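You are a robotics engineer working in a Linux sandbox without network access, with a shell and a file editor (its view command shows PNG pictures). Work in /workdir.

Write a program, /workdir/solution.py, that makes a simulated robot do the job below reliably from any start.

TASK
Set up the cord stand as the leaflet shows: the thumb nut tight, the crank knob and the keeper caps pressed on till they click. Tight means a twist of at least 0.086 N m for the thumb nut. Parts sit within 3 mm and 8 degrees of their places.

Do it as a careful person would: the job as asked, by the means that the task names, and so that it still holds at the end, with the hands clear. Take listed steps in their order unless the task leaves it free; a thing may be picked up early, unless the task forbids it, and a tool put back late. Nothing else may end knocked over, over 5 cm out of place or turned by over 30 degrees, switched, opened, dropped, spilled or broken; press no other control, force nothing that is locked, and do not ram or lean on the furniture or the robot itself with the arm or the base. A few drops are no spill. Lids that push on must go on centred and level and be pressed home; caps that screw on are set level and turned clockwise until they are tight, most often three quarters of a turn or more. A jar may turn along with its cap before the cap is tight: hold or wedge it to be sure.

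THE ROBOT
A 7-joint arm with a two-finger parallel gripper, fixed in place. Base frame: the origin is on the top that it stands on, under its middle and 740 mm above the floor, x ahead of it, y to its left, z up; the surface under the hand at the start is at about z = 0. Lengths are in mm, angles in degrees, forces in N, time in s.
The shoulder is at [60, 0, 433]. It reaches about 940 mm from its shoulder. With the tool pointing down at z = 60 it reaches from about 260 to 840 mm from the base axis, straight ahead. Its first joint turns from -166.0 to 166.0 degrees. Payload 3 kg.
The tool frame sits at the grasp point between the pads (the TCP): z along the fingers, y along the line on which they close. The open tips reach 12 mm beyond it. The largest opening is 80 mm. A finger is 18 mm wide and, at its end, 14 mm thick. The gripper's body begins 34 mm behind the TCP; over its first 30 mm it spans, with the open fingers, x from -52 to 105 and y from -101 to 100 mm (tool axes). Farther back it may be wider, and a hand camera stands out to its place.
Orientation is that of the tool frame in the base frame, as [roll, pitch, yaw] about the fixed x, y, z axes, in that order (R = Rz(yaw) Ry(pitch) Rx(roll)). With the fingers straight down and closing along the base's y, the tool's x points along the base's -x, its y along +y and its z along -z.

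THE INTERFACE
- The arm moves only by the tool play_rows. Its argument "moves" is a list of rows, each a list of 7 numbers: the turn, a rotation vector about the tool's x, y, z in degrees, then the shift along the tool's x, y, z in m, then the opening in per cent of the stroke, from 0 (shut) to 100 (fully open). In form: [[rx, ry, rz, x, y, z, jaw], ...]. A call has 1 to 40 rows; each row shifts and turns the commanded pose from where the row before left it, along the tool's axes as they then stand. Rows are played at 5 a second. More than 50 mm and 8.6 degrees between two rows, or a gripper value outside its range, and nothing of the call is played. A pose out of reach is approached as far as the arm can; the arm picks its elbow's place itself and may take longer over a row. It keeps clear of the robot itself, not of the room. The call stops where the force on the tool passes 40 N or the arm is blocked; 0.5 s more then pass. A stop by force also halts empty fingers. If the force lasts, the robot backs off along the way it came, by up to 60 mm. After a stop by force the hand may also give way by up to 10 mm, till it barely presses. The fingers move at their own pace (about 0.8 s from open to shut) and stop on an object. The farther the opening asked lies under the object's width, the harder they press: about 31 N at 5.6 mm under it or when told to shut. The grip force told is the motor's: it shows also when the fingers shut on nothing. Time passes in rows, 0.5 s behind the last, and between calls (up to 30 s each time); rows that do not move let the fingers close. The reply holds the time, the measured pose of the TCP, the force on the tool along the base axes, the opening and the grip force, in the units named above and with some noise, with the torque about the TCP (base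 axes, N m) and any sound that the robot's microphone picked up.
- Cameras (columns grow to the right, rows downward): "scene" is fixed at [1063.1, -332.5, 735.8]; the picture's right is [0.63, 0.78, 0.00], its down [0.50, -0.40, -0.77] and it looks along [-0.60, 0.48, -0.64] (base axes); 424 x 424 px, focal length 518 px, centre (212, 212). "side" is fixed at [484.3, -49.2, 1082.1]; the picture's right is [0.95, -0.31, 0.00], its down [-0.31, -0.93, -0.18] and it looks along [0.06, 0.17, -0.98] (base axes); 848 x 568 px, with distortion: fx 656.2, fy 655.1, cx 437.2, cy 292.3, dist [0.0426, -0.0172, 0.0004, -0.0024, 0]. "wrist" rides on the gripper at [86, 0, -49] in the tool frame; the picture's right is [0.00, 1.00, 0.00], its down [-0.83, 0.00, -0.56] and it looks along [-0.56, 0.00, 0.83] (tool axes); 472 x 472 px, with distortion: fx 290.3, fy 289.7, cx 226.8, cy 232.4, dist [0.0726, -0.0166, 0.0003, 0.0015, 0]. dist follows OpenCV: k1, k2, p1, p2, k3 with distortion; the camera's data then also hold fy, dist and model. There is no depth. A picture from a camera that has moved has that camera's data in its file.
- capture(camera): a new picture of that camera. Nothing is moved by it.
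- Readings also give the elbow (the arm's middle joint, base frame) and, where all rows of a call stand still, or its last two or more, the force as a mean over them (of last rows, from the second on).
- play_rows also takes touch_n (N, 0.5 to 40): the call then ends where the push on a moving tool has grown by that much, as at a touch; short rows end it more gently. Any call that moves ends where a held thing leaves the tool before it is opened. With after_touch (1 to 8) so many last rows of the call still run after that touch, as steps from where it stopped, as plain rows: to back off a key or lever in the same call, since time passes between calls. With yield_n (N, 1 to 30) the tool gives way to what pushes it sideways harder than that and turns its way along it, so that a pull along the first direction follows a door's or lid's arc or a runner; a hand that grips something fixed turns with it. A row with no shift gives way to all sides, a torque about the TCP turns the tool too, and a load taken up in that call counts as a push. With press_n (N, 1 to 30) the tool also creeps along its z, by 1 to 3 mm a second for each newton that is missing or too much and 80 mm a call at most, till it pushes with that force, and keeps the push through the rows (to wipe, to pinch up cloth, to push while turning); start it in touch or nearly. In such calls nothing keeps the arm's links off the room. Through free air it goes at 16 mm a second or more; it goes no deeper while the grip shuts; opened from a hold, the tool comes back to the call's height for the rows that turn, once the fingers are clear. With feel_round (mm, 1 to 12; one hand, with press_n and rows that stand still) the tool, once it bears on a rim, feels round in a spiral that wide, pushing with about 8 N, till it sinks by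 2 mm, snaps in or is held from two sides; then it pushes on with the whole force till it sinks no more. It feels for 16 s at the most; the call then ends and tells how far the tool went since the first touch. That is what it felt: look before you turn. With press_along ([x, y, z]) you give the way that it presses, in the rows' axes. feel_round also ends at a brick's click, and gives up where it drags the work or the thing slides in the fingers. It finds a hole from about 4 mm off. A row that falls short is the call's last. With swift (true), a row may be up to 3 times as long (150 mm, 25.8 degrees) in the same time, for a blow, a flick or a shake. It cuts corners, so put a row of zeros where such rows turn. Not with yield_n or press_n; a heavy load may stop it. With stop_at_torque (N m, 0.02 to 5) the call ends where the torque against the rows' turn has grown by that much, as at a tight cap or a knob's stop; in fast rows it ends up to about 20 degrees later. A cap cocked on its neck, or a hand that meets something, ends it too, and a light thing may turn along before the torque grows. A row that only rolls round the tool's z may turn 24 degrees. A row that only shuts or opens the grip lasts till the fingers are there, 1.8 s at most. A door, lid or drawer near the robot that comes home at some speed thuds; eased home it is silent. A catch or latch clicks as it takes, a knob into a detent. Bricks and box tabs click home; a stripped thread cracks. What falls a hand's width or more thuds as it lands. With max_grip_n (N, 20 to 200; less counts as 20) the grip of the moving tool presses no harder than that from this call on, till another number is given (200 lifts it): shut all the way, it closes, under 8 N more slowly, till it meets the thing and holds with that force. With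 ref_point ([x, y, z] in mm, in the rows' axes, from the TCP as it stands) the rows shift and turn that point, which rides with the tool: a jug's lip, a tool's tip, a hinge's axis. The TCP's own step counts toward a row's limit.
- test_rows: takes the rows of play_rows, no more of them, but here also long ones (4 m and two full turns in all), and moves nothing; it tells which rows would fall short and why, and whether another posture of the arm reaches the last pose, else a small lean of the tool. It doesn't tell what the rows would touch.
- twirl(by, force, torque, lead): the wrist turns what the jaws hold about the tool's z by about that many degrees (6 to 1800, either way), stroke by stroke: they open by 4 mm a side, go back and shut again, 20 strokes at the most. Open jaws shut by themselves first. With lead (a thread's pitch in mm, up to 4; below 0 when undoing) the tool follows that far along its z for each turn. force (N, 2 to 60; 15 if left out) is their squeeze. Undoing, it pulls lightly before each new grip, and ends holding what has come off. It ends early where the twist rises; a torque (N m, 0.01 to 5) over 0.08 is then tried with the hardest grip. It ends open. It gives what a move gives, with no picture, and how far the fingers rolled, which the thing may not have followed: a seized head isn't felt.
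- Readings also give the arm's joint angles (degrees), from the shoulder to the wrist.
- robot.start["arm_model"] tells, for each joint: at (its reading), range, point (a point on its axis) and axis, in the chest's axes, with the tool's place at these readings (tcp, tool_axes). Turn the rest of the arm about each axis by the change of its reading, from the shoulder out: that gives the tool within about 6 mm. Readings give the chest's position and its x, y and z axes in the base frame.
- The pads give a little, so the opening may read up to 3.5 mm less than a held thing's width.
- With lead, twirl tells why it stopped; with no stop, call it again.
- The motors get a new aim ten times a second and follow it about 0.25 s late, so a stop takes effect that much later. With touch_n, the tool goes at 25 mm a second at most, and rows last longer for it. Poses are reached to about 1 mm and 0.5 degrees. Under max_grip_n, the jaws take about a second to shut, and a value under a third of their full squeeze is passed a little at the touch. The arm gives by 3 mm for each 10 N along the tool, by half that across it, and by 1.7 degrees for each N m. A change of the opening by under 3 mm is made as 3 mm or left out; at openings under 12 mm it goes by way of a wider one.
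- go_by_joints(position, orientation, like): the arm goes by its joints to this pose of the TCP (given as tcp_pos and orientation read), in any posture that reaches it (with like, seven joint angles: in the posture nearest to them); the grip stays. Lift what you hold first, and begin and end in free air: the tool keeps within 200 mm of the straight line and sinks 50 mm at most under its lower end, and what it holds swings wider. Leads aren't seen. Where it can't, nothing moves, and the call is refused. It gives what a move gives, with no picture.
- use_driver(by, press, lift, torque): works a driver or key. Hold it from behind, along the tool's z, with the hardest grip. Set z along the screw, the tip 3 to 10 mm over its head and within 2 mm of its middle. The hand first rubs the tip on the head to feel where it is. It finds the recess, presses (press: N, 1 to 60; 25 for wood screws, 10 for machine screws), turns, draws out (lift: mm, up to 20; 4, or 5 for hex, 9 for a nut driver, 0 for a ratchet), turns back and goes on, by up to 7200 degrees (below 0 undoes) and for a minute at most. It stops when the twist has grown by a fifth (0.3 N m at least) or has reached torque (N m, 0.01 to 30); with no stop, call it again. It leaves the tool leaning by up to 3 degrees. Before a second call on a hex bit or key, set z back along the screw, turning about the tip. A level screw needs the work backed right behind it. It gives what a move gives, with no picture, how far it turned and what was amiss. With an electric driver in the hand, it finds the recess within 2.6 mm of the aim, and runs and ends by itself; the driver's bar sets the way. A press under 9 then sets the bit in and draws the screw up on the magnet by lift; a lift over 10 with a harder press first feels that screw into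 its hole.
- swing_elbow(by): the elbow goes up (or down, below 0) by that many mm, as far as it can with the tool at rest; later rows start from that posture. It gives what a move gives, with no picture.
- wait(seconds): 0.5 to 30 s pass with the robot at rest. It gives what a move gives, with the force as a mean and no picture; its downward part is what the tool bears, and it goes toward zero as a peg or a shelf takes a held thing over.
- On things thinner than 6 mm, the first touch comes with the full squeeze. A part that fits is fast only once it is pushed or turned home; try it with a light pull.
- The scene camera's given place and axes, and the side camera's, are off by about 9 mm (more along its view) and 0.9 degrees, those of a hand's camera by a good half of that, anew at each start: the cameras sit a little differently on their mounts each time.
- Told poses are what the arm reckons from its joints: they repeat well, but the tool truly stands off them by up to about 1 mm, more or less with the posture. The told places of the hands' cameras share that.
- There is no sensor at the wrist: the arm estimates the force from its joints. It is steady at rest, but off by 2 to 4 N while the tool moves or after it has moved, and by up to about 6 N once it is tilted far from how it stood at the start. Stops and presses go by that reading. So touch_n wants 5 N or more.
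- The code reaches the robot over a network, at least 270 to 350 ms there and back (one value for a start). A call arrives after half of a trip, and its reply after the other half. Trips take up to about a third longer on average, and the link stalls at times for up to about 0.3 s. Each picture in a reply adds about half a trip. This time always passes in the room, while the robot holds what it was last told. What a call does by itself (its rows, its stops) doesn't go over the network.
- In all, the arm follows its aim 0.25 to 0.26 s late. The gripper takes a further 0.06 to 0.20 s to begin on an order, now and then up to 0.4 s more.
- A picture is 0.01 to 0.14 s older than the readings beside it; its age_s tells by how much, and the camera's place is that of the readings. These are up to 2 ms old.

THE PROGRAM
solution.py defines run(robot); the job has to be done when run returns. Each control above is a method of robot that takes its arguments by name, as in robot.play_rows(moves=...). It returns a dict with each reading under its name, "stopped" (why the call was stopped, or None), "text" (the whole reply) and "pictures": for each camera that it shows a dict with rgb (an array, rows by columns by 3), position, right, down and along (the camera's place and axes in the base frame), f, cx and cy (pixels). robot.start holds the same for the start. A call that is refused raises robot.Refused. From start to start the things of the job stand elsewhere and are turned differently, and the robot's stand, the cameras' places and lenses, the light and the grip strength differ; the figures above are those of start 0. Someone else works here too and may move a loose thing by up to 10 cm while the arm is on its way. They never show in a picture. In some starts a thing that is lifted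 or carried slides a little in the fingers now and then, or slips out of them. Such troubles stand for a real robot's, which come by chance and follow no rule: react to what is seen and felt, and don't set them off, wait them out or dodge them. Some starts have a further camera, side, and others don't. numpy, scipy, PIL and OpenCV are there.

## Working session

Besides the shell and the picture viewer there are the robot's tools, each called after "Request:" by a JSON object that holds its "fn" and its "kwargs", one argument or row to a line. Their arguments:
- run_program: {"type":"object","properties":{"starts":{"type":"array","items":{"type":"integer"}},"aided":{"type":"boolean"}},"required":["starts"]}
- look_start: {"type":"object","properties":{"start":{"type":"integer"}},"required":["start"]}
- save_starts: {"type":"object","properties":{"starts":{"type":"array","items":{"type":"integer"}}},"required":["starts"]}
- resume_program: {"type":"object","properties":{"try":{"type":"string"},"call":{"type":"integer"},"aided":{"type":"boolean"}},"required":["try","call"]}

Start 0 reads:
time: 0.0
tcp_pos: [361.9, 323.4, 358.1]
orientation: [180.0, 0.0, -180.0]
force: [0.0, 0.0, 0.0]
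ft_torque: [0.0, 0.0, 0.0]
finger_gap: 80.0
gripper_force: 0.0
joint angles: [45.0, -12.4, 2.0, 144.1, 0.6, 48.2, 46.5]
elbow: [67.3, 10.9, 759.0]
chest position: [-0.0, -0.0, 432.8]
chest axes: [[1.0, 0.0004, 0.0], [-0.0004, 1.0, 0.0], [0.0, 0.0, 1.0]]
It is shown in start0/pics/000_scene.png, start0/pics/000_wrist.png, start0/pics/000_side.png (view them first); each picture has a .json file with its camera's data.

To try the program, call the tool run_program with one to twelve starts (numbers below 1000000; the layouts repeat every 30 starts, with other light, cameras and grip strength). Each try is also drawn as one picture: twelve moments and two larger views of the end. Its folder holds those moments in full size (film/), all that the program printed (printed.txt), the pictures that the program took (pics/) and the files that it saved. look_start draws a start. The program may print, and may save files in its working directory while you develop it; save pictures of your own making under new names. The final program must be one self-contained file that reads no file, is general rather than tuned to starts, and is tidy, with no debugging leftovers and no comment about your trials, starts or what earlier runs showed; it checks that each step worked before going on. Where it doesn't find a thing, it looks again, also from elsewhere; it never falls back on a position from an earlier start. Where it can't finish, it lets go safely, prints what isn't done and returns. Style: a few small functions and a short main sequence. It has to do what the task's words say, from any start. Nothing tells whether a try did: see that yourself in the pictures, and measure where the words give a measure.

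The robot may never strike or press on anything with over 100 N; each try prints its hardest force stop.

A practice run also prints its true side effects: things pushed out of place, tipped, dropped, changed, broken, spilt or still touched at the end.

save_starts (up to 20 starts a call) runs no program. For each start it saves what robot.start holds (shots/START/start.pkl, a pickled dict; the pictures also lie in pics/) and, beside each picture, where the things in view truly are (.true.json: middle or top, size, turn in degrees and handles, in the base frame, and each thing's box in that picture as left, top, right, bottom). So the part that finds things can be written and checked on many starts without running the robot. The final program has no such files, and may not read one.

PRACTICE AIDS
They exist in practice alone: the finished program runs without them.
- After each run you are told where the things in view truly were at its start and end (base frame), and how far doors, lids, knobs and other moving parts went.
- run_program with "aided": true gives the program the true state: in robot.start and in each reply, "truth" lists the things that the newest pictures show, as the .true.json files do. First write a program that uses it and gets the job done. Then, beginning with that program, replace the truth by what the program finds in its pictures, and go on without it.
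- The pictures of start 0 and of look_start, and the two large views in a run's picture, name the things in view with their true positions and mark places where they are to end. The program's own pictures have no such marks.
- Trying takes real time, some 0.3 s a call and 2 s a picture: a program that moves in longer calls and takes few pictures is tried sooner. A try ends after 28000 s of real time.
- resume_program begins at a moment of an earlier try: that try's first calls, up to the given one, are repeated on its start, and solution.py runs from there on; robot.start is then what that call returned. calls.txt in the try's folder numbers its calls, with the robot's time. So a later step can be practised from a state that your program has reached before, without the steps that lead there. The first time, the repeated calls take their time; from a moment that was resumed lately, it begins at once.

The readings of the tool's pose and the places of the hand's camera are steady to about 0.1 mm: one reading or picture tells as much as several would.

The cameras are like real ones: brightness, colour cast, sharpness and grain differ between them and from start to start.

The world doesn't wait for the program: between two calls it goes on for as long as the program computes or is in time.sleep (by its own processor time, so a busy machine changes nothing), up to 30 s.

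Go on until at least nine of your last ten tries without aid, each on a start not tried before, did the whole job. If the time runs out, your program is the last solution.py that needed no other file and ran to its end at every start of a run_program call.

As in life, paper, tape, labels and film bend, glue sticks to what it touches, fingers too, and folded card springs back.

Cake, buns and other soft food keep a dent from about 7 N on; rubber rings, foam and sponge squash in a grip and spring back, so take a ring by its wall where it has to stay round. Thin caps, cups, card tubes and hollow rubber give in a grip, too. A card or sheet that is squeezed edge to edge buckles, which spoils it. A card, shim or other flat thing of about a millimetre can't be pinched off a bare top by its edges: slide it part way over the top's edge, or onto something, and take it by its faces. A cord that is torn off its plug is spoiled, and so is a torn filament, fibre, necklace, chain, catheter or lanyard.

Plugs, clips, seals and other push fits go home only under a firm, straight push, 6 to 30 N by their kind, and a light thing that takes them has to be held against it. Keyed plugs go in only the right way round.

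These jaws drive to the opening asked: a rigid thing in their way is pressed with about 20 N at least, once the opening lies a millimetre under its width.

```bash
cd /workdir; ls -laR . | head -50; cat start0/pics/*.json; nproc; free -g; python3 -c "import cv2, scipy, numpy; print(cv2.__version__, scipy.__version__, numpy.__version__)"; pip list 2>/dev/null
```

```text
.:
total 16
drwxr-xr-x  4 agent agent 4096 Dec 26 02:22 .
drwxr-xr-x 22 root  root  4096 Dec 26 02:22 ..
drwxr-xr-x  2 agent agent 4096 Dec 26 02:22 pics
drwxr-xr-x  3 agent agent 4096 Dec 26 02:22 start0

./pics:
total 8
drwxr-xr-x 2 agent agent 4096 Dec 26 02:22 .
drwxr-xr-x 4 agent agent 4096 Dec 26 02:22 ..

./start0:
total 12
drwxr-xr-x 3 agent agent 4096 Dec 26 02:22 .
drwxr-xr-x 4 agent agent 4096 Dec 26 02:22 ..
drwxr-xr-x 2 agent agent 4096 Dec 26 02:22 pics

./start0/pics:
total 1232
drwxr-xr-x 2 agent agent   4096 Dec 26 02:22 .
drwxr-xr-x 3 agent agent   4096 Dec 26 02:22 ..
-rw-r--r-- 1 agent agent    196 Jan  1  1970 000_scene.json
-rw-r--r-- 1 agent agent 280208 Jan  1  1970 000_scene.png
-rw-r--r-- 1 agent agent    274 Jan  1  1970 000_side.json
-rw-r--r-- 1 agent agent 581286 Jan  1  1970 000_side.png
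-rw-r--r-- 1 agent agent    272 Jan  1  1970 000_wrist.json
-rw-r--r-- 1 agent agent 376662 Jan  1  1970 000_wrist.png
{"position": [1063.1, -332.5, 735.8], "right": [0.6269, 0.7791, 0.0], "down": [0.4977, -0.4005, -0.7694], "along": [-0.5994, 0.4823, -0.6388], "f": 518.2, "cx": 212.0, "cy": 212.0, "age_s": 0.111}{"position": [484.3, -49.2, 1082.1], "right": [0.9504, -0.3109, 0.0], "down": [-0.3056, -0.9343, -0.1836], "along": [0.0571, 0.1745, -0.983], "f": 656.2, "cx": 437.2, "cy": 292.3, "fy": 655.1, "dist": [0.0426, -0.0172, 0.0004, -0.0024, 0], "model": "radial", "age_s": 0.095}{"position": [276.4, 323.7, 406.7], "right": [-0.0002, 1.0, -0.0012], "down": [0.8277, 0.0009, 0.5612], "along": [0.5612, -0.0009, -0.8277], "f": 290.3, "cx": 226.8, "cy": 232.4, "fy": 289.7, "dist": [0.0726, -0.0166, 0.0003, 0.0015, 0], "model": "radial", "age_s": 0.038}2
               total        used        free      shared  buff/cache   available
Mem:               3           0           3           0           0           3
Swap:              0           0           0
4.12.0 1.16.1 2.3.5
```

View /workdir/start0/pics/000_scene.png

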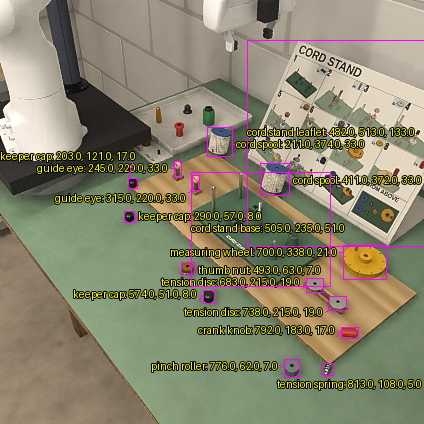

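View /workdir/start0/pics/000_wrist.png

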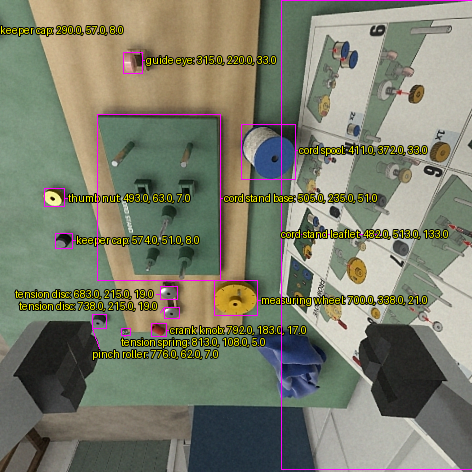

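View /workdir/start0/pics/000_side.png

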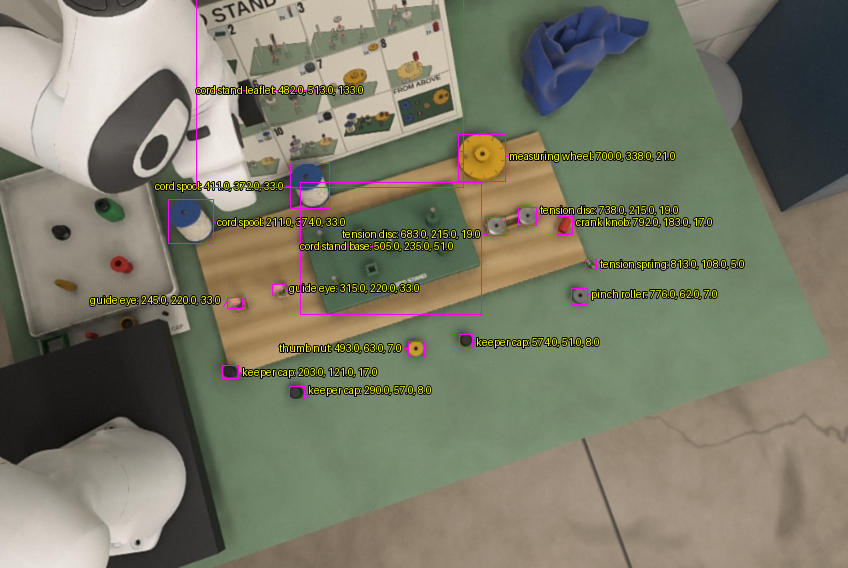

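Request:
{"fn": "save_starts", "kwargs": {
  "starts": [0,1,2,3,4,5,6,7,8,9,10,11,12,13,14,15,16,17,18,19]
}}

```text
shots/0: start.pkl, pics/000_scene.true.json, pics/000_wrist.true.json, pics/000_side.true.json
shots/1: start.pkl, pics/000_scene.true.json, pics/000_wrist.true.json, pics/000_side.true.json
shots/2: start.pkl, pics/000_scene.true.json, pics/000_wrist.true.json, pics/000_side.true.json
shots/3: start.pkl, pics/000_scene.true.json, pics/000_wrist.true.json, pics/000_side.true.json
shots/4: start.pkl, pics/000_scene.true.json, pics/000_wrist.true.json, pics/000_side.true.json
shots/5: start.pkl, pics/000_scene.true.json, pics/000_wrist.true.json, pics/000_side.true.json
shots/6: start.pkl, pics/000_scene.true.json, pics/000_wrist.true.json, pics/000_side.true.json
shots/7: start.pkl, pics/000_scene.true.json, pics/000_wrist.true.json, pics/000_side.true.json
shots/8: start.pkl, pics/000_scene.true.json, pics/000_wrist.true.json, pics/000_side.true.json
shots/9: start.pkl, pics/000_scene.true.json, pics/000_wrist.true.json, pics/000_side.true.json
shots/10: start.pkl, pics/000_scene.true.json, pics/000_wrist.true.json, pics/000_side.true.json
shots/11: start.pkl, pics/000_scene.true.json, pics/000_wrist.true.json, pics/000_side.true.json
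shots/12: start.pkl, pics/000_scene.true.json, pics/000_wrist.true.json, pics/000_side.true.json
shots/13: start.pkl, pics/000_scene.true.json, pics/000_wrist.true.json, pics/000_side.true.json
shots/14: start.pkl, pics/000_scene.true.json, pics/000_wrist.true.json, pics/000_side.true.json
shots/15: start.pkl, pics/000_scene.true.json, pics/000_wrist.true.json, pics/000_side.true.json
shots/16: start.pkl, pics/000_scene.true.json, pics/000_wrist.true.json, pics/000_side.true.json
shots/17: start.pkl, pics/000_scene.true.json, pics/000_wrist.true.json, pics/000_side.true.json
shots/18: start.pkl, pics/000_scene.true.json, pics/000_wrist.true.json, pics/000_side.true.json
shots/19: start.pkl, pics/000_scene.true.json, pics/000_wrist.true.json, pics/000_side.true.json
```

Request:
{"fn": "save_starts", "kwargs": {
  "starts": [20,21,22,23,24,25,26,27,28,29]
}}

```text
shots/20: start.pkl, pics/000_scene.true.json, pics/000_wrist.true.json, pics/000_side.true.json
shots/21: start.pkl, pics/000_scene.true.json, pics/000_wrist.true.json, pics/000_side.true.json
shots/22: start.pkl, pics/000_scene.true.json, pics/000_wrist.true.json, pics/000_side.true.json
shots/23: start.pkl, pics/000_scene.true.json, pics/000_wrist.true.json, pics/000_side.true.json
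shots/24: start.pkl, pics/000_scene.true.json, pics/000_wrist.true.json, pics/000_side.true.json
shots/25: start.pkl, pics/000_scene.true.json, pics/000_wrist.true.json, pics/000_side.true.json
shots/26: start.pkl, pics/000_scene.true.json, pics/000_wrist.true.json, pics/000_side.true.json
shots/27: start.pkl, pics/000_scene.true.json, pics/000_wrist.true.json, pics/000_side.true.json
shots/28: start.pkl, pics/000_scene.true.json, pics/000_wrist.true.json, pics/000_side.true.json
shots/29: start.pkl, pics/000_scene.true.json, pics/000_wrist.true.json, pics/000_side.true.json
```

```bash
cd /workdir; ls shots/0 shots/0/pics; cat shots/0/pics/000_scene.true.json; echo; python3 -c "
import pickle
d=pickle.load(open('shots/0/start.pkl','rb'))
for k,v in d.items():
    if k=='pictures':
        for c,p in v.items(): print(c,{a:(b if a!='rgb' else b.shape) for a,b in p.items()})
    else: print(k,v)
"
```

```text
shots/0:
pics
start.pkl

shots/0/pics:
000_scene.json
000_scene.png
000_scene.true.json
000_side.json
000_side.png
000_side.true.json
000_wrist.json
000_wrist.png
000_wrist.true.json
{"time_s": 0.0, "things": [{"name": "cord spool", "centre": [211.0, 374.0, 33.0], "size": [51.0, 51.0, 55.0], "yaw": -57.0, "tilt": 14, "foot_top_z": [-2.0, 68.0], "box": [207, 127, 232, 156]}, {"name": "guide eye", "centre": [245.0, 220.0, 33.0], "size": [8.0, 18.0, 47.0], "yaw": 90.0, "tilt": 0, "foot_top_z": [9.0, 56.0], "box": [174, 161, 181, 177]}, {"name": "tension disc", "centre": [683.0, 215.0, 19.0], "size": [30.0, 30.0, 6.0], "yaw": 0.0, "tilt": 0, "foot_top_z": [16.0, 22.0], "box": [306, 278, 323, 292]}, {"name": "cord spool", "centre": [411.0, 372.0, 33.0], "size": [51.0, 51.0, 55.0], "yaw": 13.0, "tilt": 15, "foot_top_z": [-1.0, 67.0], "box": [260, 163, 289, 195]}, {"name":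 "guide eye", "centre": [315.0, 220.0, 33.0], "size": [8.0, 18.0, 47.0], "yaw": 90.0, "tilt": 0, "foot_top_z": [9.0, 56.0], "box": [192, 175, 199, 191]}, {"name": "tension disc", "centre": [738.0, 215.0, 19.0], "size": [30.0, 30.0, 6.0], "yaw": 0.0, "tilt": 0, "foot_top_z": [16.0, 22.0], "box": [329, 296, 346, 310]}, {"name": "tension spring", "centre": [813.0, 108.0, 5.0], "size": [12.0, 12.0, 16.0], "yaw": -159.0, "tilt": 90, "foot_top_z": [-2.0, 13.0], "box": [323, 363, 333, 375]}, {"name": "measuring wheel", "centre": [700.0, 338.0, 21.0], "size": [80.0, 80.0, 24.0], "yaw": 167.0, "tilt": 0, "foot_top_z": [9.0, 33.0], "box": [343, 245, 386, 279]}, {"name": "pinch roller", "centre": [776.0, 62.0, 7.0], "size": [24.0, 24.0, 14.0], "yaw": -99.0, "tilt": 0, "foot_top_z": [0.0, 14.0], "box": [284, 359, 299, 377]}, {"name": "thumb nut", "centre": [493.0, 63.0, 7.0], "size": [25.0, 25.0, 13.0], "yaw": 144.0, "tilt": 0, "foot_top_z": [0.0, 13.0], "box": [181, 262, 194, 274]}, {"name": "crank knob", "centre": [792.0, 183.0, 17.0], "size": [16.0, 16.0, 26.0], "yaw": 135.0, "tilt": 90, "foot_top_z": [7.0, 27.0], "box": [341, 327, 358, 338]}, {"name": "keeper cap", "centre": [203.0, 121.0, 17.0], "size": [20.0, 20.0, 16.0], "yaw": 10.0, "tilt": 0, "foot_top_z": [9.0, 25.0], "box": [128, 178, 137, 188]}, {"name": "keeper cap", "centre": [290.0, 57.0, 8.0], "size": [20.0, 20.0, 16.0], "yaw": -156.0, "tilt": 0, "foot_top_z": [0.0, 16.0], "box": [124, 211, 134, 222]}, {"name": "keeper cap", "centre": [574.0, 51.0, 8.0], "size": [20.0, 20.0, 16.0], "yaw": 3.0, "tilt": 0, "foot_top_z": [0.0, 16.0], "box": [203, 290, 214, 303]}, {"name": "cord stand leaflet", "centre": [482.0, 513.0, 133.0], "size": [420.0, 193.0, 265.0], "yaw": 2.0, "tilt": 0, "foot_top_z": [0.0, 265.0], "box": [247,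 40, 424, 246]}, {"name": "cord stand base", "centre": [505.0, 235.0, 51.0], "size": [264.0, 150.0, 84.0], "yaw": 0.0, "tilt": 0, "foot_top_z": [9.0, 93.0], "box": [191, 172, 330, 286]}]}
stopped None
text time: 0.0
tcp_pos: [361.9, 323.4, 358.1]
orientation: [180.0, 0.0, -180.0]
force: [0.0, 0.0, 0.0]
ft_torque: [0.0, 0.0, 0.0]
finger_gap: 80.0
gripper_force: 0.0
joint angles: [45.0, -12.4, 2.0, 144.1, 0.6, 48.2, 46.5]
elbow: [67.3, 10.9, 759.0]
chest position: [-0.0, -0.0, 432.8]
chest axes: [[1.0, 0.0004, 0.0], [-0.0004, 1.0, 0.0], [0.0, 0.0, 1.0]]
time 0.0
tcp_pos [361.9, 323.4, 358.1]
orientation [180.0, 0.0, -180.0]
force [0.0, 0.0, 0.0]
ft_torque [0.0, 0.0, 0.0]
finger_gap 80.0
gripper_force 0.0
joint angles [45.0, -12.4, 2.0, 144.1, 0.6, 48.2, 46.5]
elbow [67.3, 10.9, 759.0]
chest position [-0.0, -0.0, 432.8]
chest axes [[1.0, 0.0004, 0.0], [-0.0004, 1.0, 0.0], [0.0, 0.0, 1.0]]
scene {'position': array([1063.1, -332.5,  735.8]), 'right': array([0.6269, 0.7791, 0.    ]), 'down': array([ 0.4977, -0.4005, -0.7694]), 'along': array([-0.5994,  0.4823, -0.6388]), 'f': 518.2, 'cx': 212.0, 'cy': 212.0, 'age_s': 0.111, 'rgb': (424, 424, 3)}
wrist {'position': array([276.4, 323.7, 406.7]), 'right': array([-2.0e-04,  1.0e+00, -1.2e-03]), 'down': array([0.8277, 0.0009, 0.5612]), 'along': array([ 0.5612, -0.0009, -0.8277]), 'f': 290.3, 'cx': 226.8, 'cy': 232.4, 'fy': 289.7, 'dist': array([ 0.0726, -0.0166,  0.0003,  0.0015,  0.    ]), 'model': 'radial', 'age_s': 0.038, 'rgb': (472, 472, 3)}
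side {'position': array([ 484.3,  -49.2, 1082.1]), 'right': array([ 0.9504, -0.3109,  0.    ]), 'down': array([-0.3056, -0.9343, -0.1836]), 'along': array([ 0.0571,  0.1745, -0.983 ]), 'f': 656.2, 'cx': 437.2, 'cy': 292.3, 'fy': 655.1, 'dist': array([ 0.0426, -0.0172,  0.0004, -0.0024,  0.    ]), 'model': 'radial', 'age_s': 0.095, 'rgb': (568, 848, 3)}
arm_model {'at': [44.97, -12.39, 1.97, 144.14, 0.56, 48.25, 46.5], 'range': [[-164.0, 164.0], [-99.0, 99.0], [-164.0, 164.0], [6.0, 174.0], [-164.0, 164.0], [-33.0, 179.0], [-209.0, 119.0]], 'point': [[60.0, 0.0, 0.0], [60.0, 0.0, 0.0], [12.0, -47.9, 308.7], [67.0, 11.0, 326.4], [301.3, 259.3, 132.2], [301.3, 259.3, 132.2], [361.9, 323.1, 25.2]], 'axis': [[0.0, 0.0, 1.0], [-0.7068, 0.7074, 0.0], [-0.1518, -0.1516, 0.9767], [-0.7301, 0.6833, -0.0074], [0.5133, 0.5413, -0.666], [-0.7257, 0.688, -0.0001], [0.0001, -0.0001, -1.0]], 'slides': [False, False, False, False, False, False, False], 'tcp': [361.9, 323.1, -74.8], 'tool_axes': [[-1.0, -0.0004, -0.0001], [-0.0004, 1.0, -0.0001], [0.0001, -0.0001, -1.0]]}
```

```bash
cd /workdir; cat > /tmp/mont.py <<'E'
import cv2,numpy as np,sys
for cam,cols,name in(('scene',4,'sc'),('wrist',4,'wr')):
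  for b in range(0,30,12):
    ims=[]
    for s in range(b,min(b+12,30)):
        im=cv2.imread(f'shots/{s}/pics/000_{cam}.png'); cv2.putText(im,str(s),(5,25),0,0.8,(0,0,255),2); ims.append(im)
    while len(ims)%cols: ims.append(ims[0]*0)
    cv2.imwrite(f'/tmp/{name}{b}.png',np.vstack([np.hstack(ims[i:i+cols]) for i in range(0,len(ims),cols)]))
E
python3 /tmp/mont.py; python3 - <<'E'
import json,pickle
for s in range(30):
    d=pickle.load(open(f'/workdir/shots/{s}/start.pkl','rb'))
    T={}
    for c in d['pictures']:
        for t in json.load(open(f'/workdir/shots/{s}/pics/000_{c}.true.json'))['things']:
            T[(t['name'],tuple(t['centre']))]=t
    b=[t for t in T.values() if t['name']=='cord stand base'][0]
    l=[t for t in T.values() if t['name']=='cord stand leaflet'][0]
    print(s,list(d['pictures']),d['tcp_pos'],d['orientation'],'base',b['centre'],b['yaw'],b['size'],'leaf',l['centre'],l['yaw'],len(T), {c:p['rgb'].shape[:2] for c,p in d['pictures'].items()}, d['pictures']['wrist']['f'])
E
```

```text
0 ['scene', 'wrist', 'side'] [361.9, 323.4, 358.1] [180.0, 0.0, -180.0] base [505.0, 235.0, 51.0] 0.0 [264.0, 150.0, 84.0] leaf [482.0, 513.0, 133.0] 2.0 16 {'scene': (424, 424), 'wrist': (472, 472), 'side': (568, 848)} 290.3Traceback (most recent call last):
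  File "<stdin>", line 8, in <module>
IndexError: list index out of range
```

View /tmp/sc0.png

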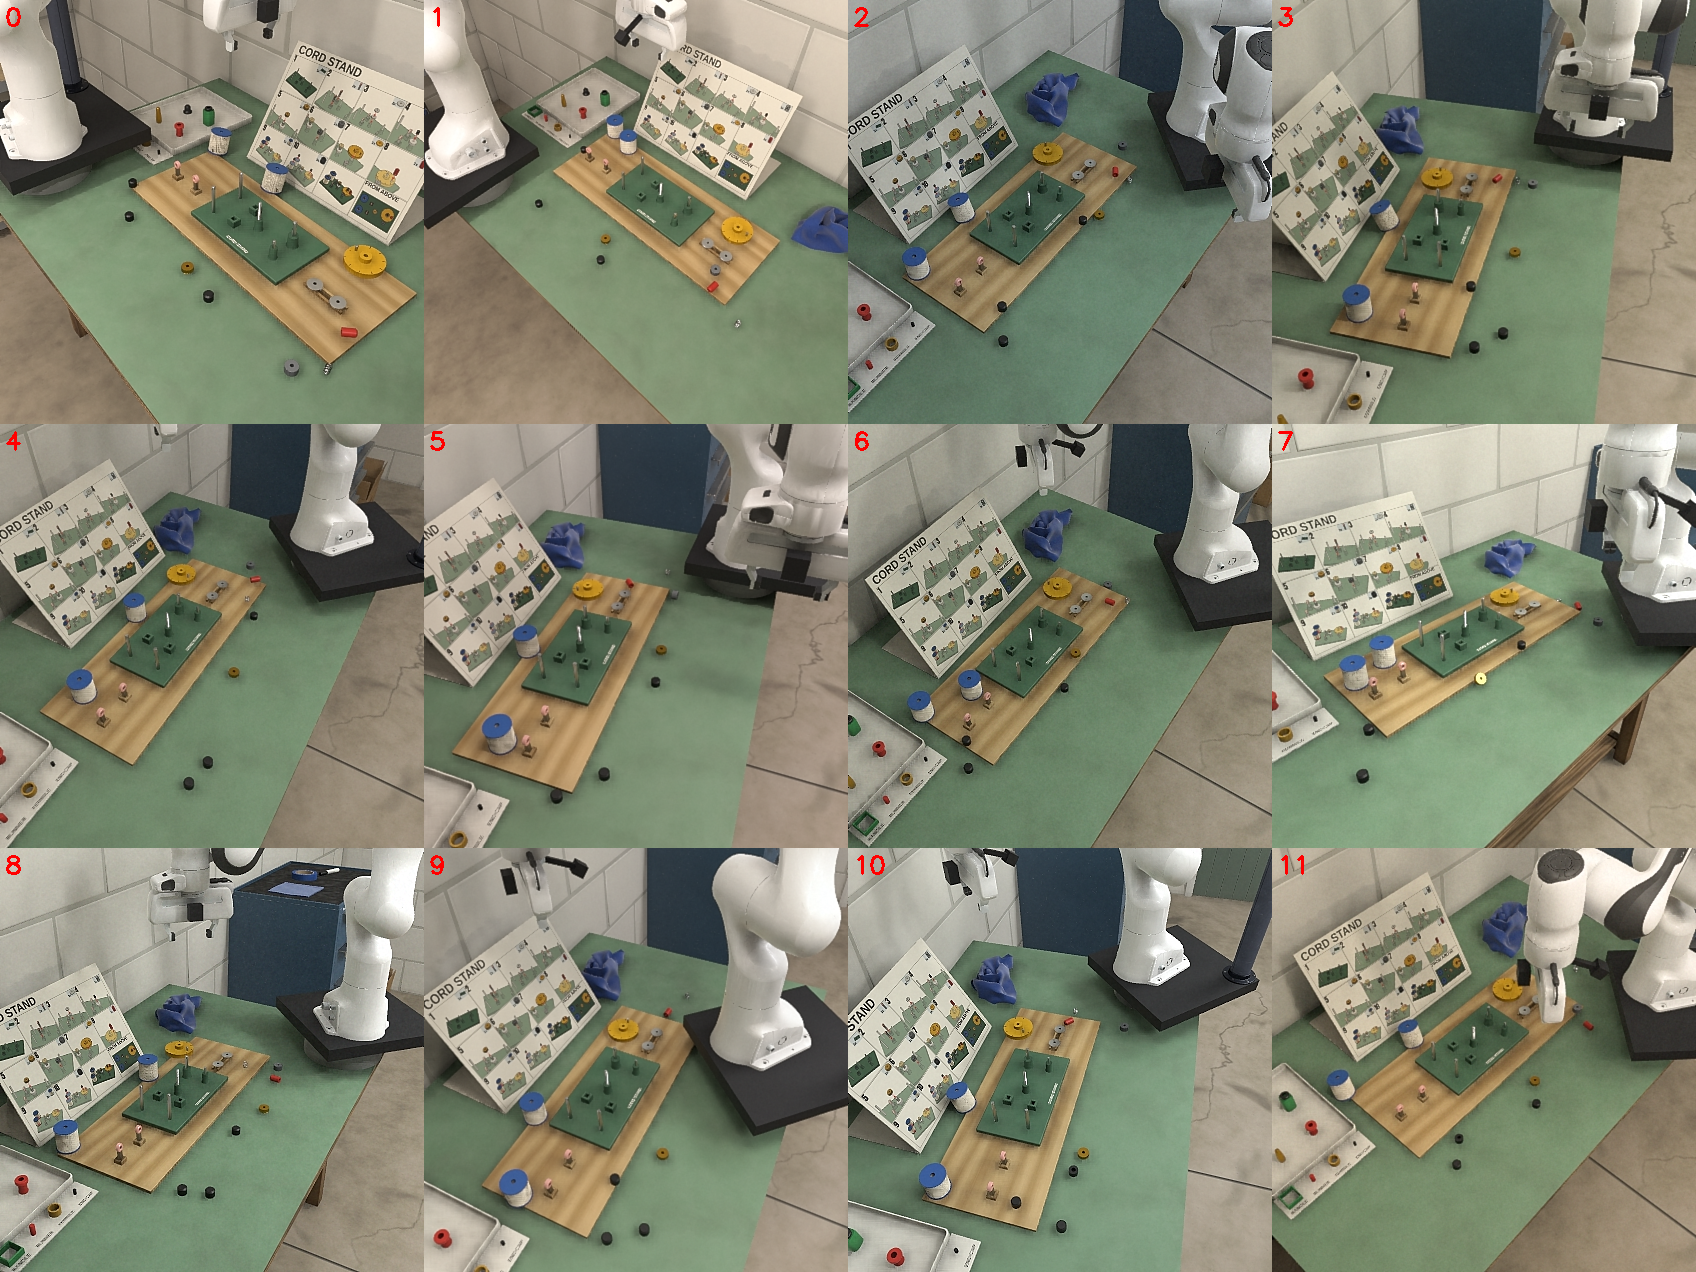

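```bash
cd /workdir; python3 - <<'E'
import json,pickle
for s in range(30):
    d=pickle.load(open(f'/workdir/shots/{s}/start.pkl','rb'))
    T={}
    for c in ['scene','wrist','side']:
        for t in json.load(open(f'/workdir/shots/{s}/pics/000_{c}.true.json'))['things']:
            T[(t['name'],tuple(t['centre']))]=t
    b=[t for t in T.values() if 'base' in t['name']]
    l=[t for t in T.values() if t['name']=='cord stand leaflet']
    print(s,list(d['pictures']),d['tcp_pos'],d['orientation'],'base',[(x['centre'],x['yaw'],x['size']) for x in b],'leaf',[(x['centre'],x['yaw']) for x in l],len(T), d['pictures']['wrist']['f'])
E
cat shots/1/pics/000_scene.true.json
```

```text
0 ['scene', 'wrist', 'side'] [361.9, 323.4, 358.1] [180.0, 0.0, -180.0] base [([505.0, 235.0, 51.0], 0.0, [264.0, 150.0, 84.0])] leaf [([482.0, 513.0, 133.0], 2.0)] 16 290.3
1 ['scene', 'wrist', 'side'] [454.1, -253.1, 309.4] [179.9, 0.0, 179.9] base [] leaf [([552.0, -407.0, 133.0], -89.0)] 16 290.3
2 ['scene', 'wrist', 'side'] [195.7, 487.2, 343.3] [-180.0, 0.0, 180.0] base [] leaf [] 14 290.3
3 ['scene', 'wrist', 'side'] [453.1, 29.9, 320.5] [-180.0, 0.1, 179.9] base [([495.0, -285.0, 51.0], 180.0, [264.0, 150.0, 84.0])] leaf [] 16 290.3
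4 ['scene', 'wrist', 'side'] [450.4, -95.9, 369.8] [-180.0, 0.0, 180.0] base [] leaf [([674.0, -68.0, 133.0], -133.0)] 16 290.3
5 ['scene', 'wrist', 'side'] [475.0, 98.8, 305.8] [-180.0, 0.0, -180.0] base [] leaf [] 14 290.3
6 ['scene', 'wrist', 'side'] [474.6, -100.6, 346.8] [-180.0, 0.0, 180.0] base [] leaf [([719.0, -32.0, 133.0], -132.0)] 16 290.3
7 ['scene', 'wrist', 'side'] [271.7, 364.1, 339.2] [-180.0, 0.0, -180.0] base [] leaf [] 14 290.3
8 ['scene', 'wrist', 'side'] [-20.7, -442.1, 378.2] [-179.9, 0.0, -179.9] base [([113.0, -516.0, 51.0], 135.0, [264.0, 150.0, 84.0])] leaf [] 16 290.3
9 ['scene', 'wrist', 'side'] [434.6, -229.9, 380.9] [180.0, -0.1, 179.9] base [([375.0, -28.0, 51.0], -135.0, [264.0, 150.0, 84.0])] leaf [([518.0, -275.0, 133.0], -137.0)] 16 290.3
10 ['scene', 'wrist', 'side'] [476.0, -95.4, 377.4] [-180.0, 0.1, -179.9] base [] leaf [([707.0, -7.0, 133.0], -135.0)] 16 290.3
11 ['scene', 'wrist', 'side'] [389.8, 285.1, 372.6] [180.0, -0.1, -180.0] base [([516.0, 113.0, 51.0], -135.0, [264.0, 150.0, 84.0])] leaf [] 16 290.3
12 ['scene', 'wrist', 'side'] [485.1, -1.3, 322.0] [180.0, 0.0, 180.0] base [([516.0, 184.0, 51.0], -135.0, [264.0, 150.0, 84.0])] leaf [([681.0, -49.0, 133.0], -134.0)] 16 290.3
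13 ['scene', 'wrist', 'side'] [469.6, 121.0, 303.3] [180.0, -0.1, -180.0] base [] leaf [([691.0, 106.0, 133.0], -43.0)] 16 290.3
14 ['scene', 'wrist', 'side'] [458.7, -181.9, 356.1] [-180.0, 0.0, -179.9] base [] leaf [([731.0, 9.0, 133.0], -133.0)] 16 290.3
15 ['scene', 'wrist', 'side'] [435.5, -92.0, 378.4] [-180.0, 0.0, 180.0] base [([523.0, -191.0, 51.0], -45.0, [264.0, 150.0, 84.0])] leaf [([631.0, 49.0, 133.0], -42.0)] 16 290.3
16 ['scene', 'wrist', 'side'] [333.6, -429.1, 382.9] [-180.0, 0.0, 180.0] base [([149.0, -481.0, 51.0], 135.0, [264.0, 150.0, 84.0])] leaf [] 16 290.3
17 ['scene', 'wrist', 'side'] [446.6, -189.0, 346.9] [180.0, 0.0, -180.0] base [] leaf [] 14 290.3
18 ['scene', 'wrist', 'side'] [446.0, 338.6, 312.5] [-180.0, 0.0, -179.9] base [([551.0, 149.0, 51.0], -135.0, [264.0, 150.0, 84.0])] leaf [] 16 290.3
19 ['scene', 'wrist', 'side'] [363.4, 418.2, 325.7] [180.0, 0.0, 180.0] base [([505.0, 235.0, 51.0], 0.0, [264.0, 150.0, 84.0])] leaf [([457.0, 524.0, 133.0], 1.0)] 16 290.3
20 ['scene', 'wrist', 'side'] [431.2, 222.2, 354.2] [180.0, 0.0, 180.0] base [([516.0, 184.0, 51.0], -135.0, [264.0, 150.0, 84.0])] leaf [] 16 290.3
21 ['scene', 'wrist', 'side'] [339.2, 415.5, 282.1] [-179.9, 0.0, 180.0] base [([516.0, 184.0, 51.0], -135.0, [264.0, 150.0, 84.0])] leaf [] 16 290.3
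22 ['scene', 'wrist', 'side'] [488.9, 51.7, 327.1] [180.0, 0.0, -179.9] base [([551.0, 149.0, 51.0], -135.0, [264.0, 150.0, 84.0])] leaf [] 16 290.3
23 ['scene', 'wrist', 'side'] [308.7, -424.4, 310.7] [-180.0, 0.1, 179.9] base [([285.0, -455.0, 51.0], -90.0, [264.0, 150.0, 84.0])] leaf [] 16 290.3
24 ['scene', 'wrist', 'side'] [462.7, -144.5, 345.7] [179.9, 0.0, -180.0] base [([445.0, -285.0, 51.0], -180.0, [264.0, 150.0, 84.0])] leaf [] 16 290.3
25 ['scene', 'wrist', 'side'] [455.1, -56.9, 374.3] [-180.0, 0.0, -180.0] base [([495.0, -285.0, 51.0], 180.0, [264.0, 150.0, 84.0])] leaf [] 16 290.3
26 ['scene', 'wrist', 'side'] [427.0, 231.1, 342.0] [-180.0, 0.0, -180.0] base [([481.0, 148.0, 51.0], -135.0, [264.0, 150.0, 84.0])] leaf [] 16 290.3
27 ['scene', 'wrist', 'side'] [467.7, 9.3, 382.4] [-180.0, 0.0, 179.9] base [([523.0, -191.0, 51.0], -45.0, [264.0, 150.0, 84.0])] leaf [([661.0, 61.0, 133.0], -44.0)] 16 290.3
28 ['scene', 'wrist', 'side'] [331.0, 375.8, 293.1] [180.0, 0.0, -180.0] base [([516.0, 184.0, 51.0], -135.0, [264.0, 150.0, 84.0])] leaf [] 16 290.3
29 ['scene', 'wrist', 'side'] [338.6, 360.0, 314.1] [-180.0, 0.0, 180.0] base [([455.0, 285.0, 51.0], 0.0, [264.0, 150.0, 84.0])] leaf [([425.0, 566.0, 133.0], -1.0)] 16 290.3
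{"time_s": 0.0, "things": [{"name": "cord spool", "centre": [402.0, -171.0, 37.0], "size": [51.0, 51.0, 55.0], "yaw": 98.0, "tilt": 0, "foot_top_z": [9.0, 64.0], "box": [182, 114, 200, 139]}, {"name": "guide eye", "centre": [270.0, -195.0, 33.0], "size": [8.0, 18.0, 47.0], "yaw": 0.0, "tilt": 0, "foot_top_z": [9.0, 56.0], "box": [162, 147, 168, 159]}, {"name": "tension disc", "centre": [265.0, -633.0, 19.0], "size": [30.0, 30.0, 6.0], "yaw": -90.0, "tilt": 0, "foot_top_z": [16.0, 22.0], "box": [278, 238, 290, 249]}, {"name": "cord spool", "centre": [380.0, -248.0, 37.0], "size": [51.0, 51.0, 55.0], "yaw": 14.0, "tilt": 0, "foot_top_z": [9.0, 64.0], "box": [195, 130, 213, 155]}, {"name": "guide eye", "centre": [270.0, -265.0, 33.0], "size": [8.0, 18.0, 47.0], "yaw": 0.0, "tilt": 0, "foot_top_z": [9.0, 56.0], "box": [179, 159, 185, 171]}, {"name": "tension disc", "centre": [265.0, -688.0, 19.0], "size": [30.0, 30.0, 6.0], "yaw": -90.0, "tilt": 0, "foot_top_z": [16.0, 22.0], "box": [295, 251, 308, 262]}, {"name": "tension spring", "centre": [147.0, -807.0, 8.0], "size": [12.0, 12.0, 16.0], "yaw": 52.0, "tilt": 0, "foot_top_z": [0.0, 16.0], "box": [310, 320, 317, 328]}, {"name": "measuring wheel", "centre": [350.0, -663.0, 21.0], "size": [80.0, 80.0, 24.0], "yaw": -90.0, "tilt": 0, "foot_top_z": [9.0, 33.0], "box": [297, 217, 329, 245]}, {"name": "pinch roller", "centre": [218.0, -692.0, 16.0], "size": [24.0, 24.0, 14.0], "yaw": -75.0, "tilt": 0, "foot_top_z": [9.0, 23.0], "box": [286, 265, 297, 276]}, {"name": "thumb nut", "centre": [104.0, -432.0, 7.0], "size": [25.0, 25.0, 13.0], "yaw": 114.0, "tilt": 0, "foot_top_z": [0.0, 13.0], "box": [177, 234, 187, 244]}, {"name": "crank knob", "centre": [177.0, -714.0, 17.0], "size": [16.0, 16.0, 26.0], "yaw": 13.0, "tilt": 90, "foot_top_z":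 [9.0, 25.0], "box": [283, 281, 295, 293]}, {"name": "keeper cap", "centre": [61.0, -215.0, 8.0], "size": [20.0, 20.0, 16.0], "yaw": -52.0, "tilt": 0, "foot_top_z": [0.0, 16.0], "box": [111, 199, 119, 208]}, {"name": "keeper cap", "centre": [281.0, -157.0, 17.0], "size": [20.0, 20.0, 16.0], "yaw": -109.0, "tilt": 0, "foot_top_z": [9.0, 25.0], "box": [156, 146, 163, 154]}, {"name": "keeper cap", "centre": [53.0, -466.0, 8.0], "size": [20.0, 20.0, 16.0], "yaw": 77.0, "tilt": 0, "foot_top_z": [0.0, 16.0], "box": [172, 255, 181, 265]}, {"name": "cord stand leaflet", "centre": [552.0, -407.0, 133.0], "size": [420.0, 193.0, 265.0], "yaw": -89.0, "tilt": 0, "foot_top_z": [0.0, 265.0], "box": [209, 42, 379, 200]}, {"name": "green handle", "centre": [485.0, -40.0, 30.0], "size": [28.0, 28.0, 52.0], "yaw": -90.0, "tilt": 0, "foot_top_z": [4.0, 56.0], "box": [176, 90, 186, 107]}]}
```

Request:
{"fn": "look_start", "kwargs": {
  "start": 2
}}

```text
time: 0.0
tcp_pos: [195.7, 487.2, 343.3]
orientation: [-180.0, 0.0, 180.0]
force: [0.0, 0.0, 0.0]
ft_torque: [0.0, 0.0, 0.0]
finger_gap: 80.1
gripper_force: 0.2
joint angles: [73.7, -0.6, 0.7, 133.2, 0.0, 47.4, 74.4]
elbow: [80.8, 76.1, 750.0]
chest position: [-0.0, -0.0, 432.9]
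chest axes: [[1.0, 0.0, 0.0], [0.0, 1.0, 0.0], [0.0, 0.0, 1.0]]
pictures: runs/003_start2/pics/000_scene.png, runs/003_start2/pics/000_wrist.png, runs/003_start2/pics/000_side.png
```

```bash
cd /workdir; python3 - <<'E'
import json,pickle,cv2,numpy as np
ims=[]
for s in range(0,6):
    im=cv2.imread(f'shots/{s}/pics/000_side.png'); print(im.shape); cv2.putText(im,str(s),(5,25),0,0.8,(0,0,255),2); ims.append(im)
cv2.imwrite('/tmp/a.png',np.vstack([np.hstack(ims[i:i+2]) for i in range(0,6,2)]))
E
ls runs runs/*
```

```text
(568, 848, 3)
(568, 848, 3)
(568, 848, 3)
(568, 848, 3)
(568, 848, 3)
(568, 848, 3)
runs:
003_start2

runs/003_start2:
pics
```

View /tmp/a.png

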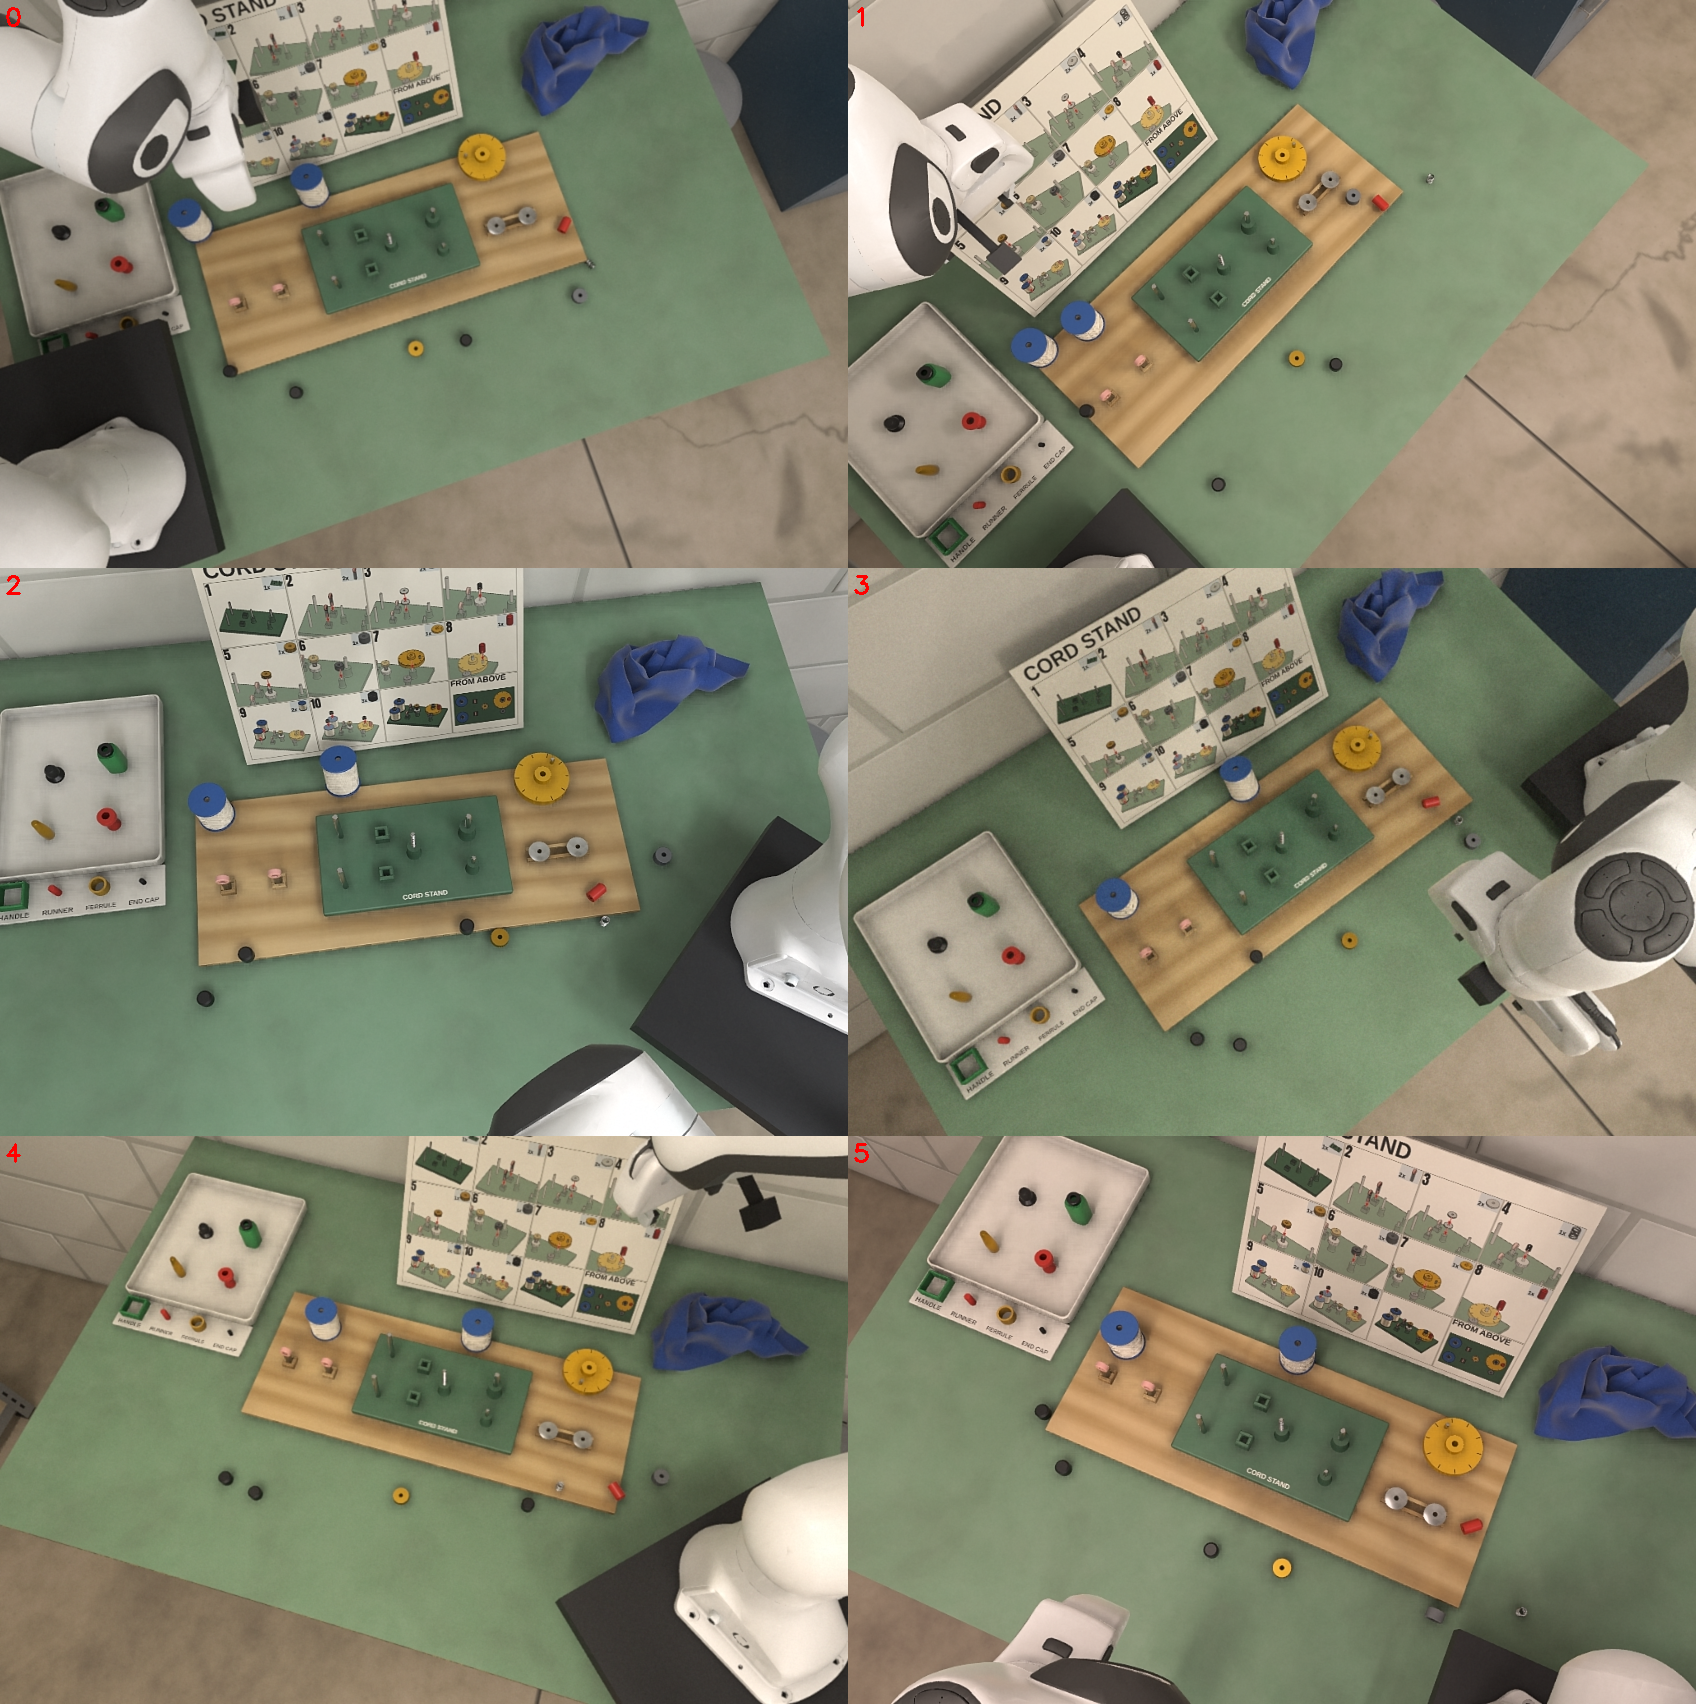

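```bash
cd /workdir; mkdir -p dev; cat > dev/truth.py <<'E'
import json,pickle,numpy as np
def things(s):
    T={}
    for c in ['scene','wrist','side']:
        try:
            for t in json.load(open(f'/workdir/shots/{s}/pics/000_{c}.true.json'))['things']:
                T[(t['name'],tuple(t['centre']))]=t
        except FileNotFoundError: pass
    return list(T.values())
def frame(T):
    d=[t for t in T if t['name']=='tension disc']
    e=[t for t in T if t['name']=='guide eye']
    yaw=d[0]['yaw']; a=np.radians(yaw); R=np.array([[np.cos(a),-np.sin(a)],[np.sin(a),np.cos(a)]])
    dm=np.mean([t['centre'][:2] for t in d],0)
    o=dm-R@np.array([205.5,-20])
    return o,R,yaw
if __name__=='__main__':
  for s in range(30):
    T=things(s); o,R,yaw=frame(T)
    rb=R.T@(-o)
    print(f'== {s} o={o.round()} yaw={yaw} robot_in_stand={rb.round()}')
    out=[]
    for t in sorted(T,key=lambda t:t['name']):
        p=R.T@(np.array(t['centre'][:2])-o)
        if t['name'] in('tension disc','guide eye','cord stand base') and s>2: continue
        out.append(f"{t['name'].split()[-1]}({p[0]:.0f},{p[1]:.0f},{t['centre'][2]:.0f}|y{(t['yaw']-yaw+180)%360-180:.0f} t{t['tilt']} r{np.hypot(*t['centre'][:2]):.0f})")
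    print('  ',' '.join(out))
E
python3 dev/truth.py
```

```text
== 0 o=[505. 235.] yaw=0.0 robot_in_stand=[-505. -235.]
   spool(-294,139,33|y-57 t14 r429) spool(-94,137,33|y13 t15 r554) base(0,0,51|y0 t0 r557) leaflet(-23,278,133|y2 t0 r704) knob(287,-52,17|y135 t90 r813) eye(-260,-15,33|y90 t0 r329) eye(-190,-15,33|y90 t0 r384) cap(-302,-114,17|y10 t0 r236) cap(-215,-178,8|y-156 t0 r296) cap(69,-184,8|y3 t0 r576) wheel(195,103,21|y167 t0 r777) roller(271,-173,7|y-99 t0 r778) disc(178,-20,19|y0 t0 r716) disc(233,-20,19|y0 t0 r769) spring(308,-127,5|y-159 t90 r820) nut(-12,-172,7|y144 t0 r497)
== 1 o=[ 285. -455.] yaw=-90.0 robot_in_stand=[-455. -285.]
   spool(-284,117,37|y-172 t0 r437) spool(-207,95,37|y104 t0 r454) leaflet(-48,267,133|y1 t0 r686) knob(259,-108,17|y103 t90 r736) handle(-415,200,30|y0 t0 r487) eye(-260,-15,33|y90 t0 r333) eye(-190,-15,33|y90 t0 r378) cap(-240,-224,8|y38 t0 r223) cap(-298,-4,17|y-19 t0 r322) cap(11,-232,8|y167 t0 r469) wheel(208,65,21|y0 t0 r750) roller(237,-67,16|y15 t0 r726) disc(178,-20,19|y0 t0 r686) disc(233,-20,19|y0 t0 r737) spring(352,-138,8|y142 t0 r820) nut(-23,-181,7|y-156 t0 r444)
== 2 o=[516. 184.] yaw=-135.0 robot_in_stand=[ 495. -235.]
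   spool(-273,99,37|y161 t0 r837) spool(-89,134,33|y-27 t16 r691) knob(247,-88,17|y123 t90 r288) eye(-260,-15,33|y90 t0 r786) eye(-190,-15,33|y90 t0 r720) cap(-297,-166,8|y150 t0 r795) cap(-239,-115,17|y66 t0 r744) cap(61,-115,17|y-178 t0 r450) wheel(201,95,21|y49 t0 r442) roller(354,-45,7|y93 t0 r237) disc(178,-20,19|y0 t0 r383) disc(233,-20,19|y0 t0 r339) spring(251,-129,8|y34 t0 r265) nut(104,-134,7|y80 t0 r404)
== 3 o=[ 495. -285.] yaw=180.0 robot_in_stand=[ 495. -285.]
   spool(-249,81,37|y76 t0 r829) spool(16,130,35|y169 t21 r634) board(0,0,10|y0 t0 r571) knob(242,-83,17|y66 t90 r324) cap(-273,-157,8|y108 t0 r779) cap(-228,-202,8|y177 t0 r728) cap(-133,-114,17|y17 t0 r651) wheel(208,65,21|y0 t0 r453) roller(256,-173,7|y154 t0 r264) spring(261,-133,8|y-155 t0 r279) nut(-4,-180,7|y126 t0 r510)
== 4 o=[516. 184.] yaw=-135.0 robot_in_stand=[ 495. -235.]Traceback (most recent call last):
  File "/workdir/dev/truth.py", line 26, in <module>
    out.append(f"{t['name'].split()[-1]}({p[0]:.0f},{p[1]:.0f},{t['centre'][2]:.0f}|y{(t['yaw']-yaw+180)%360-180:.0f} t{t['tilt']} r{np.hypot(*t['centre'][:2]):.0f})")
                                                                                       ~^^^^^^^
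KeyError: 'yaw'
```

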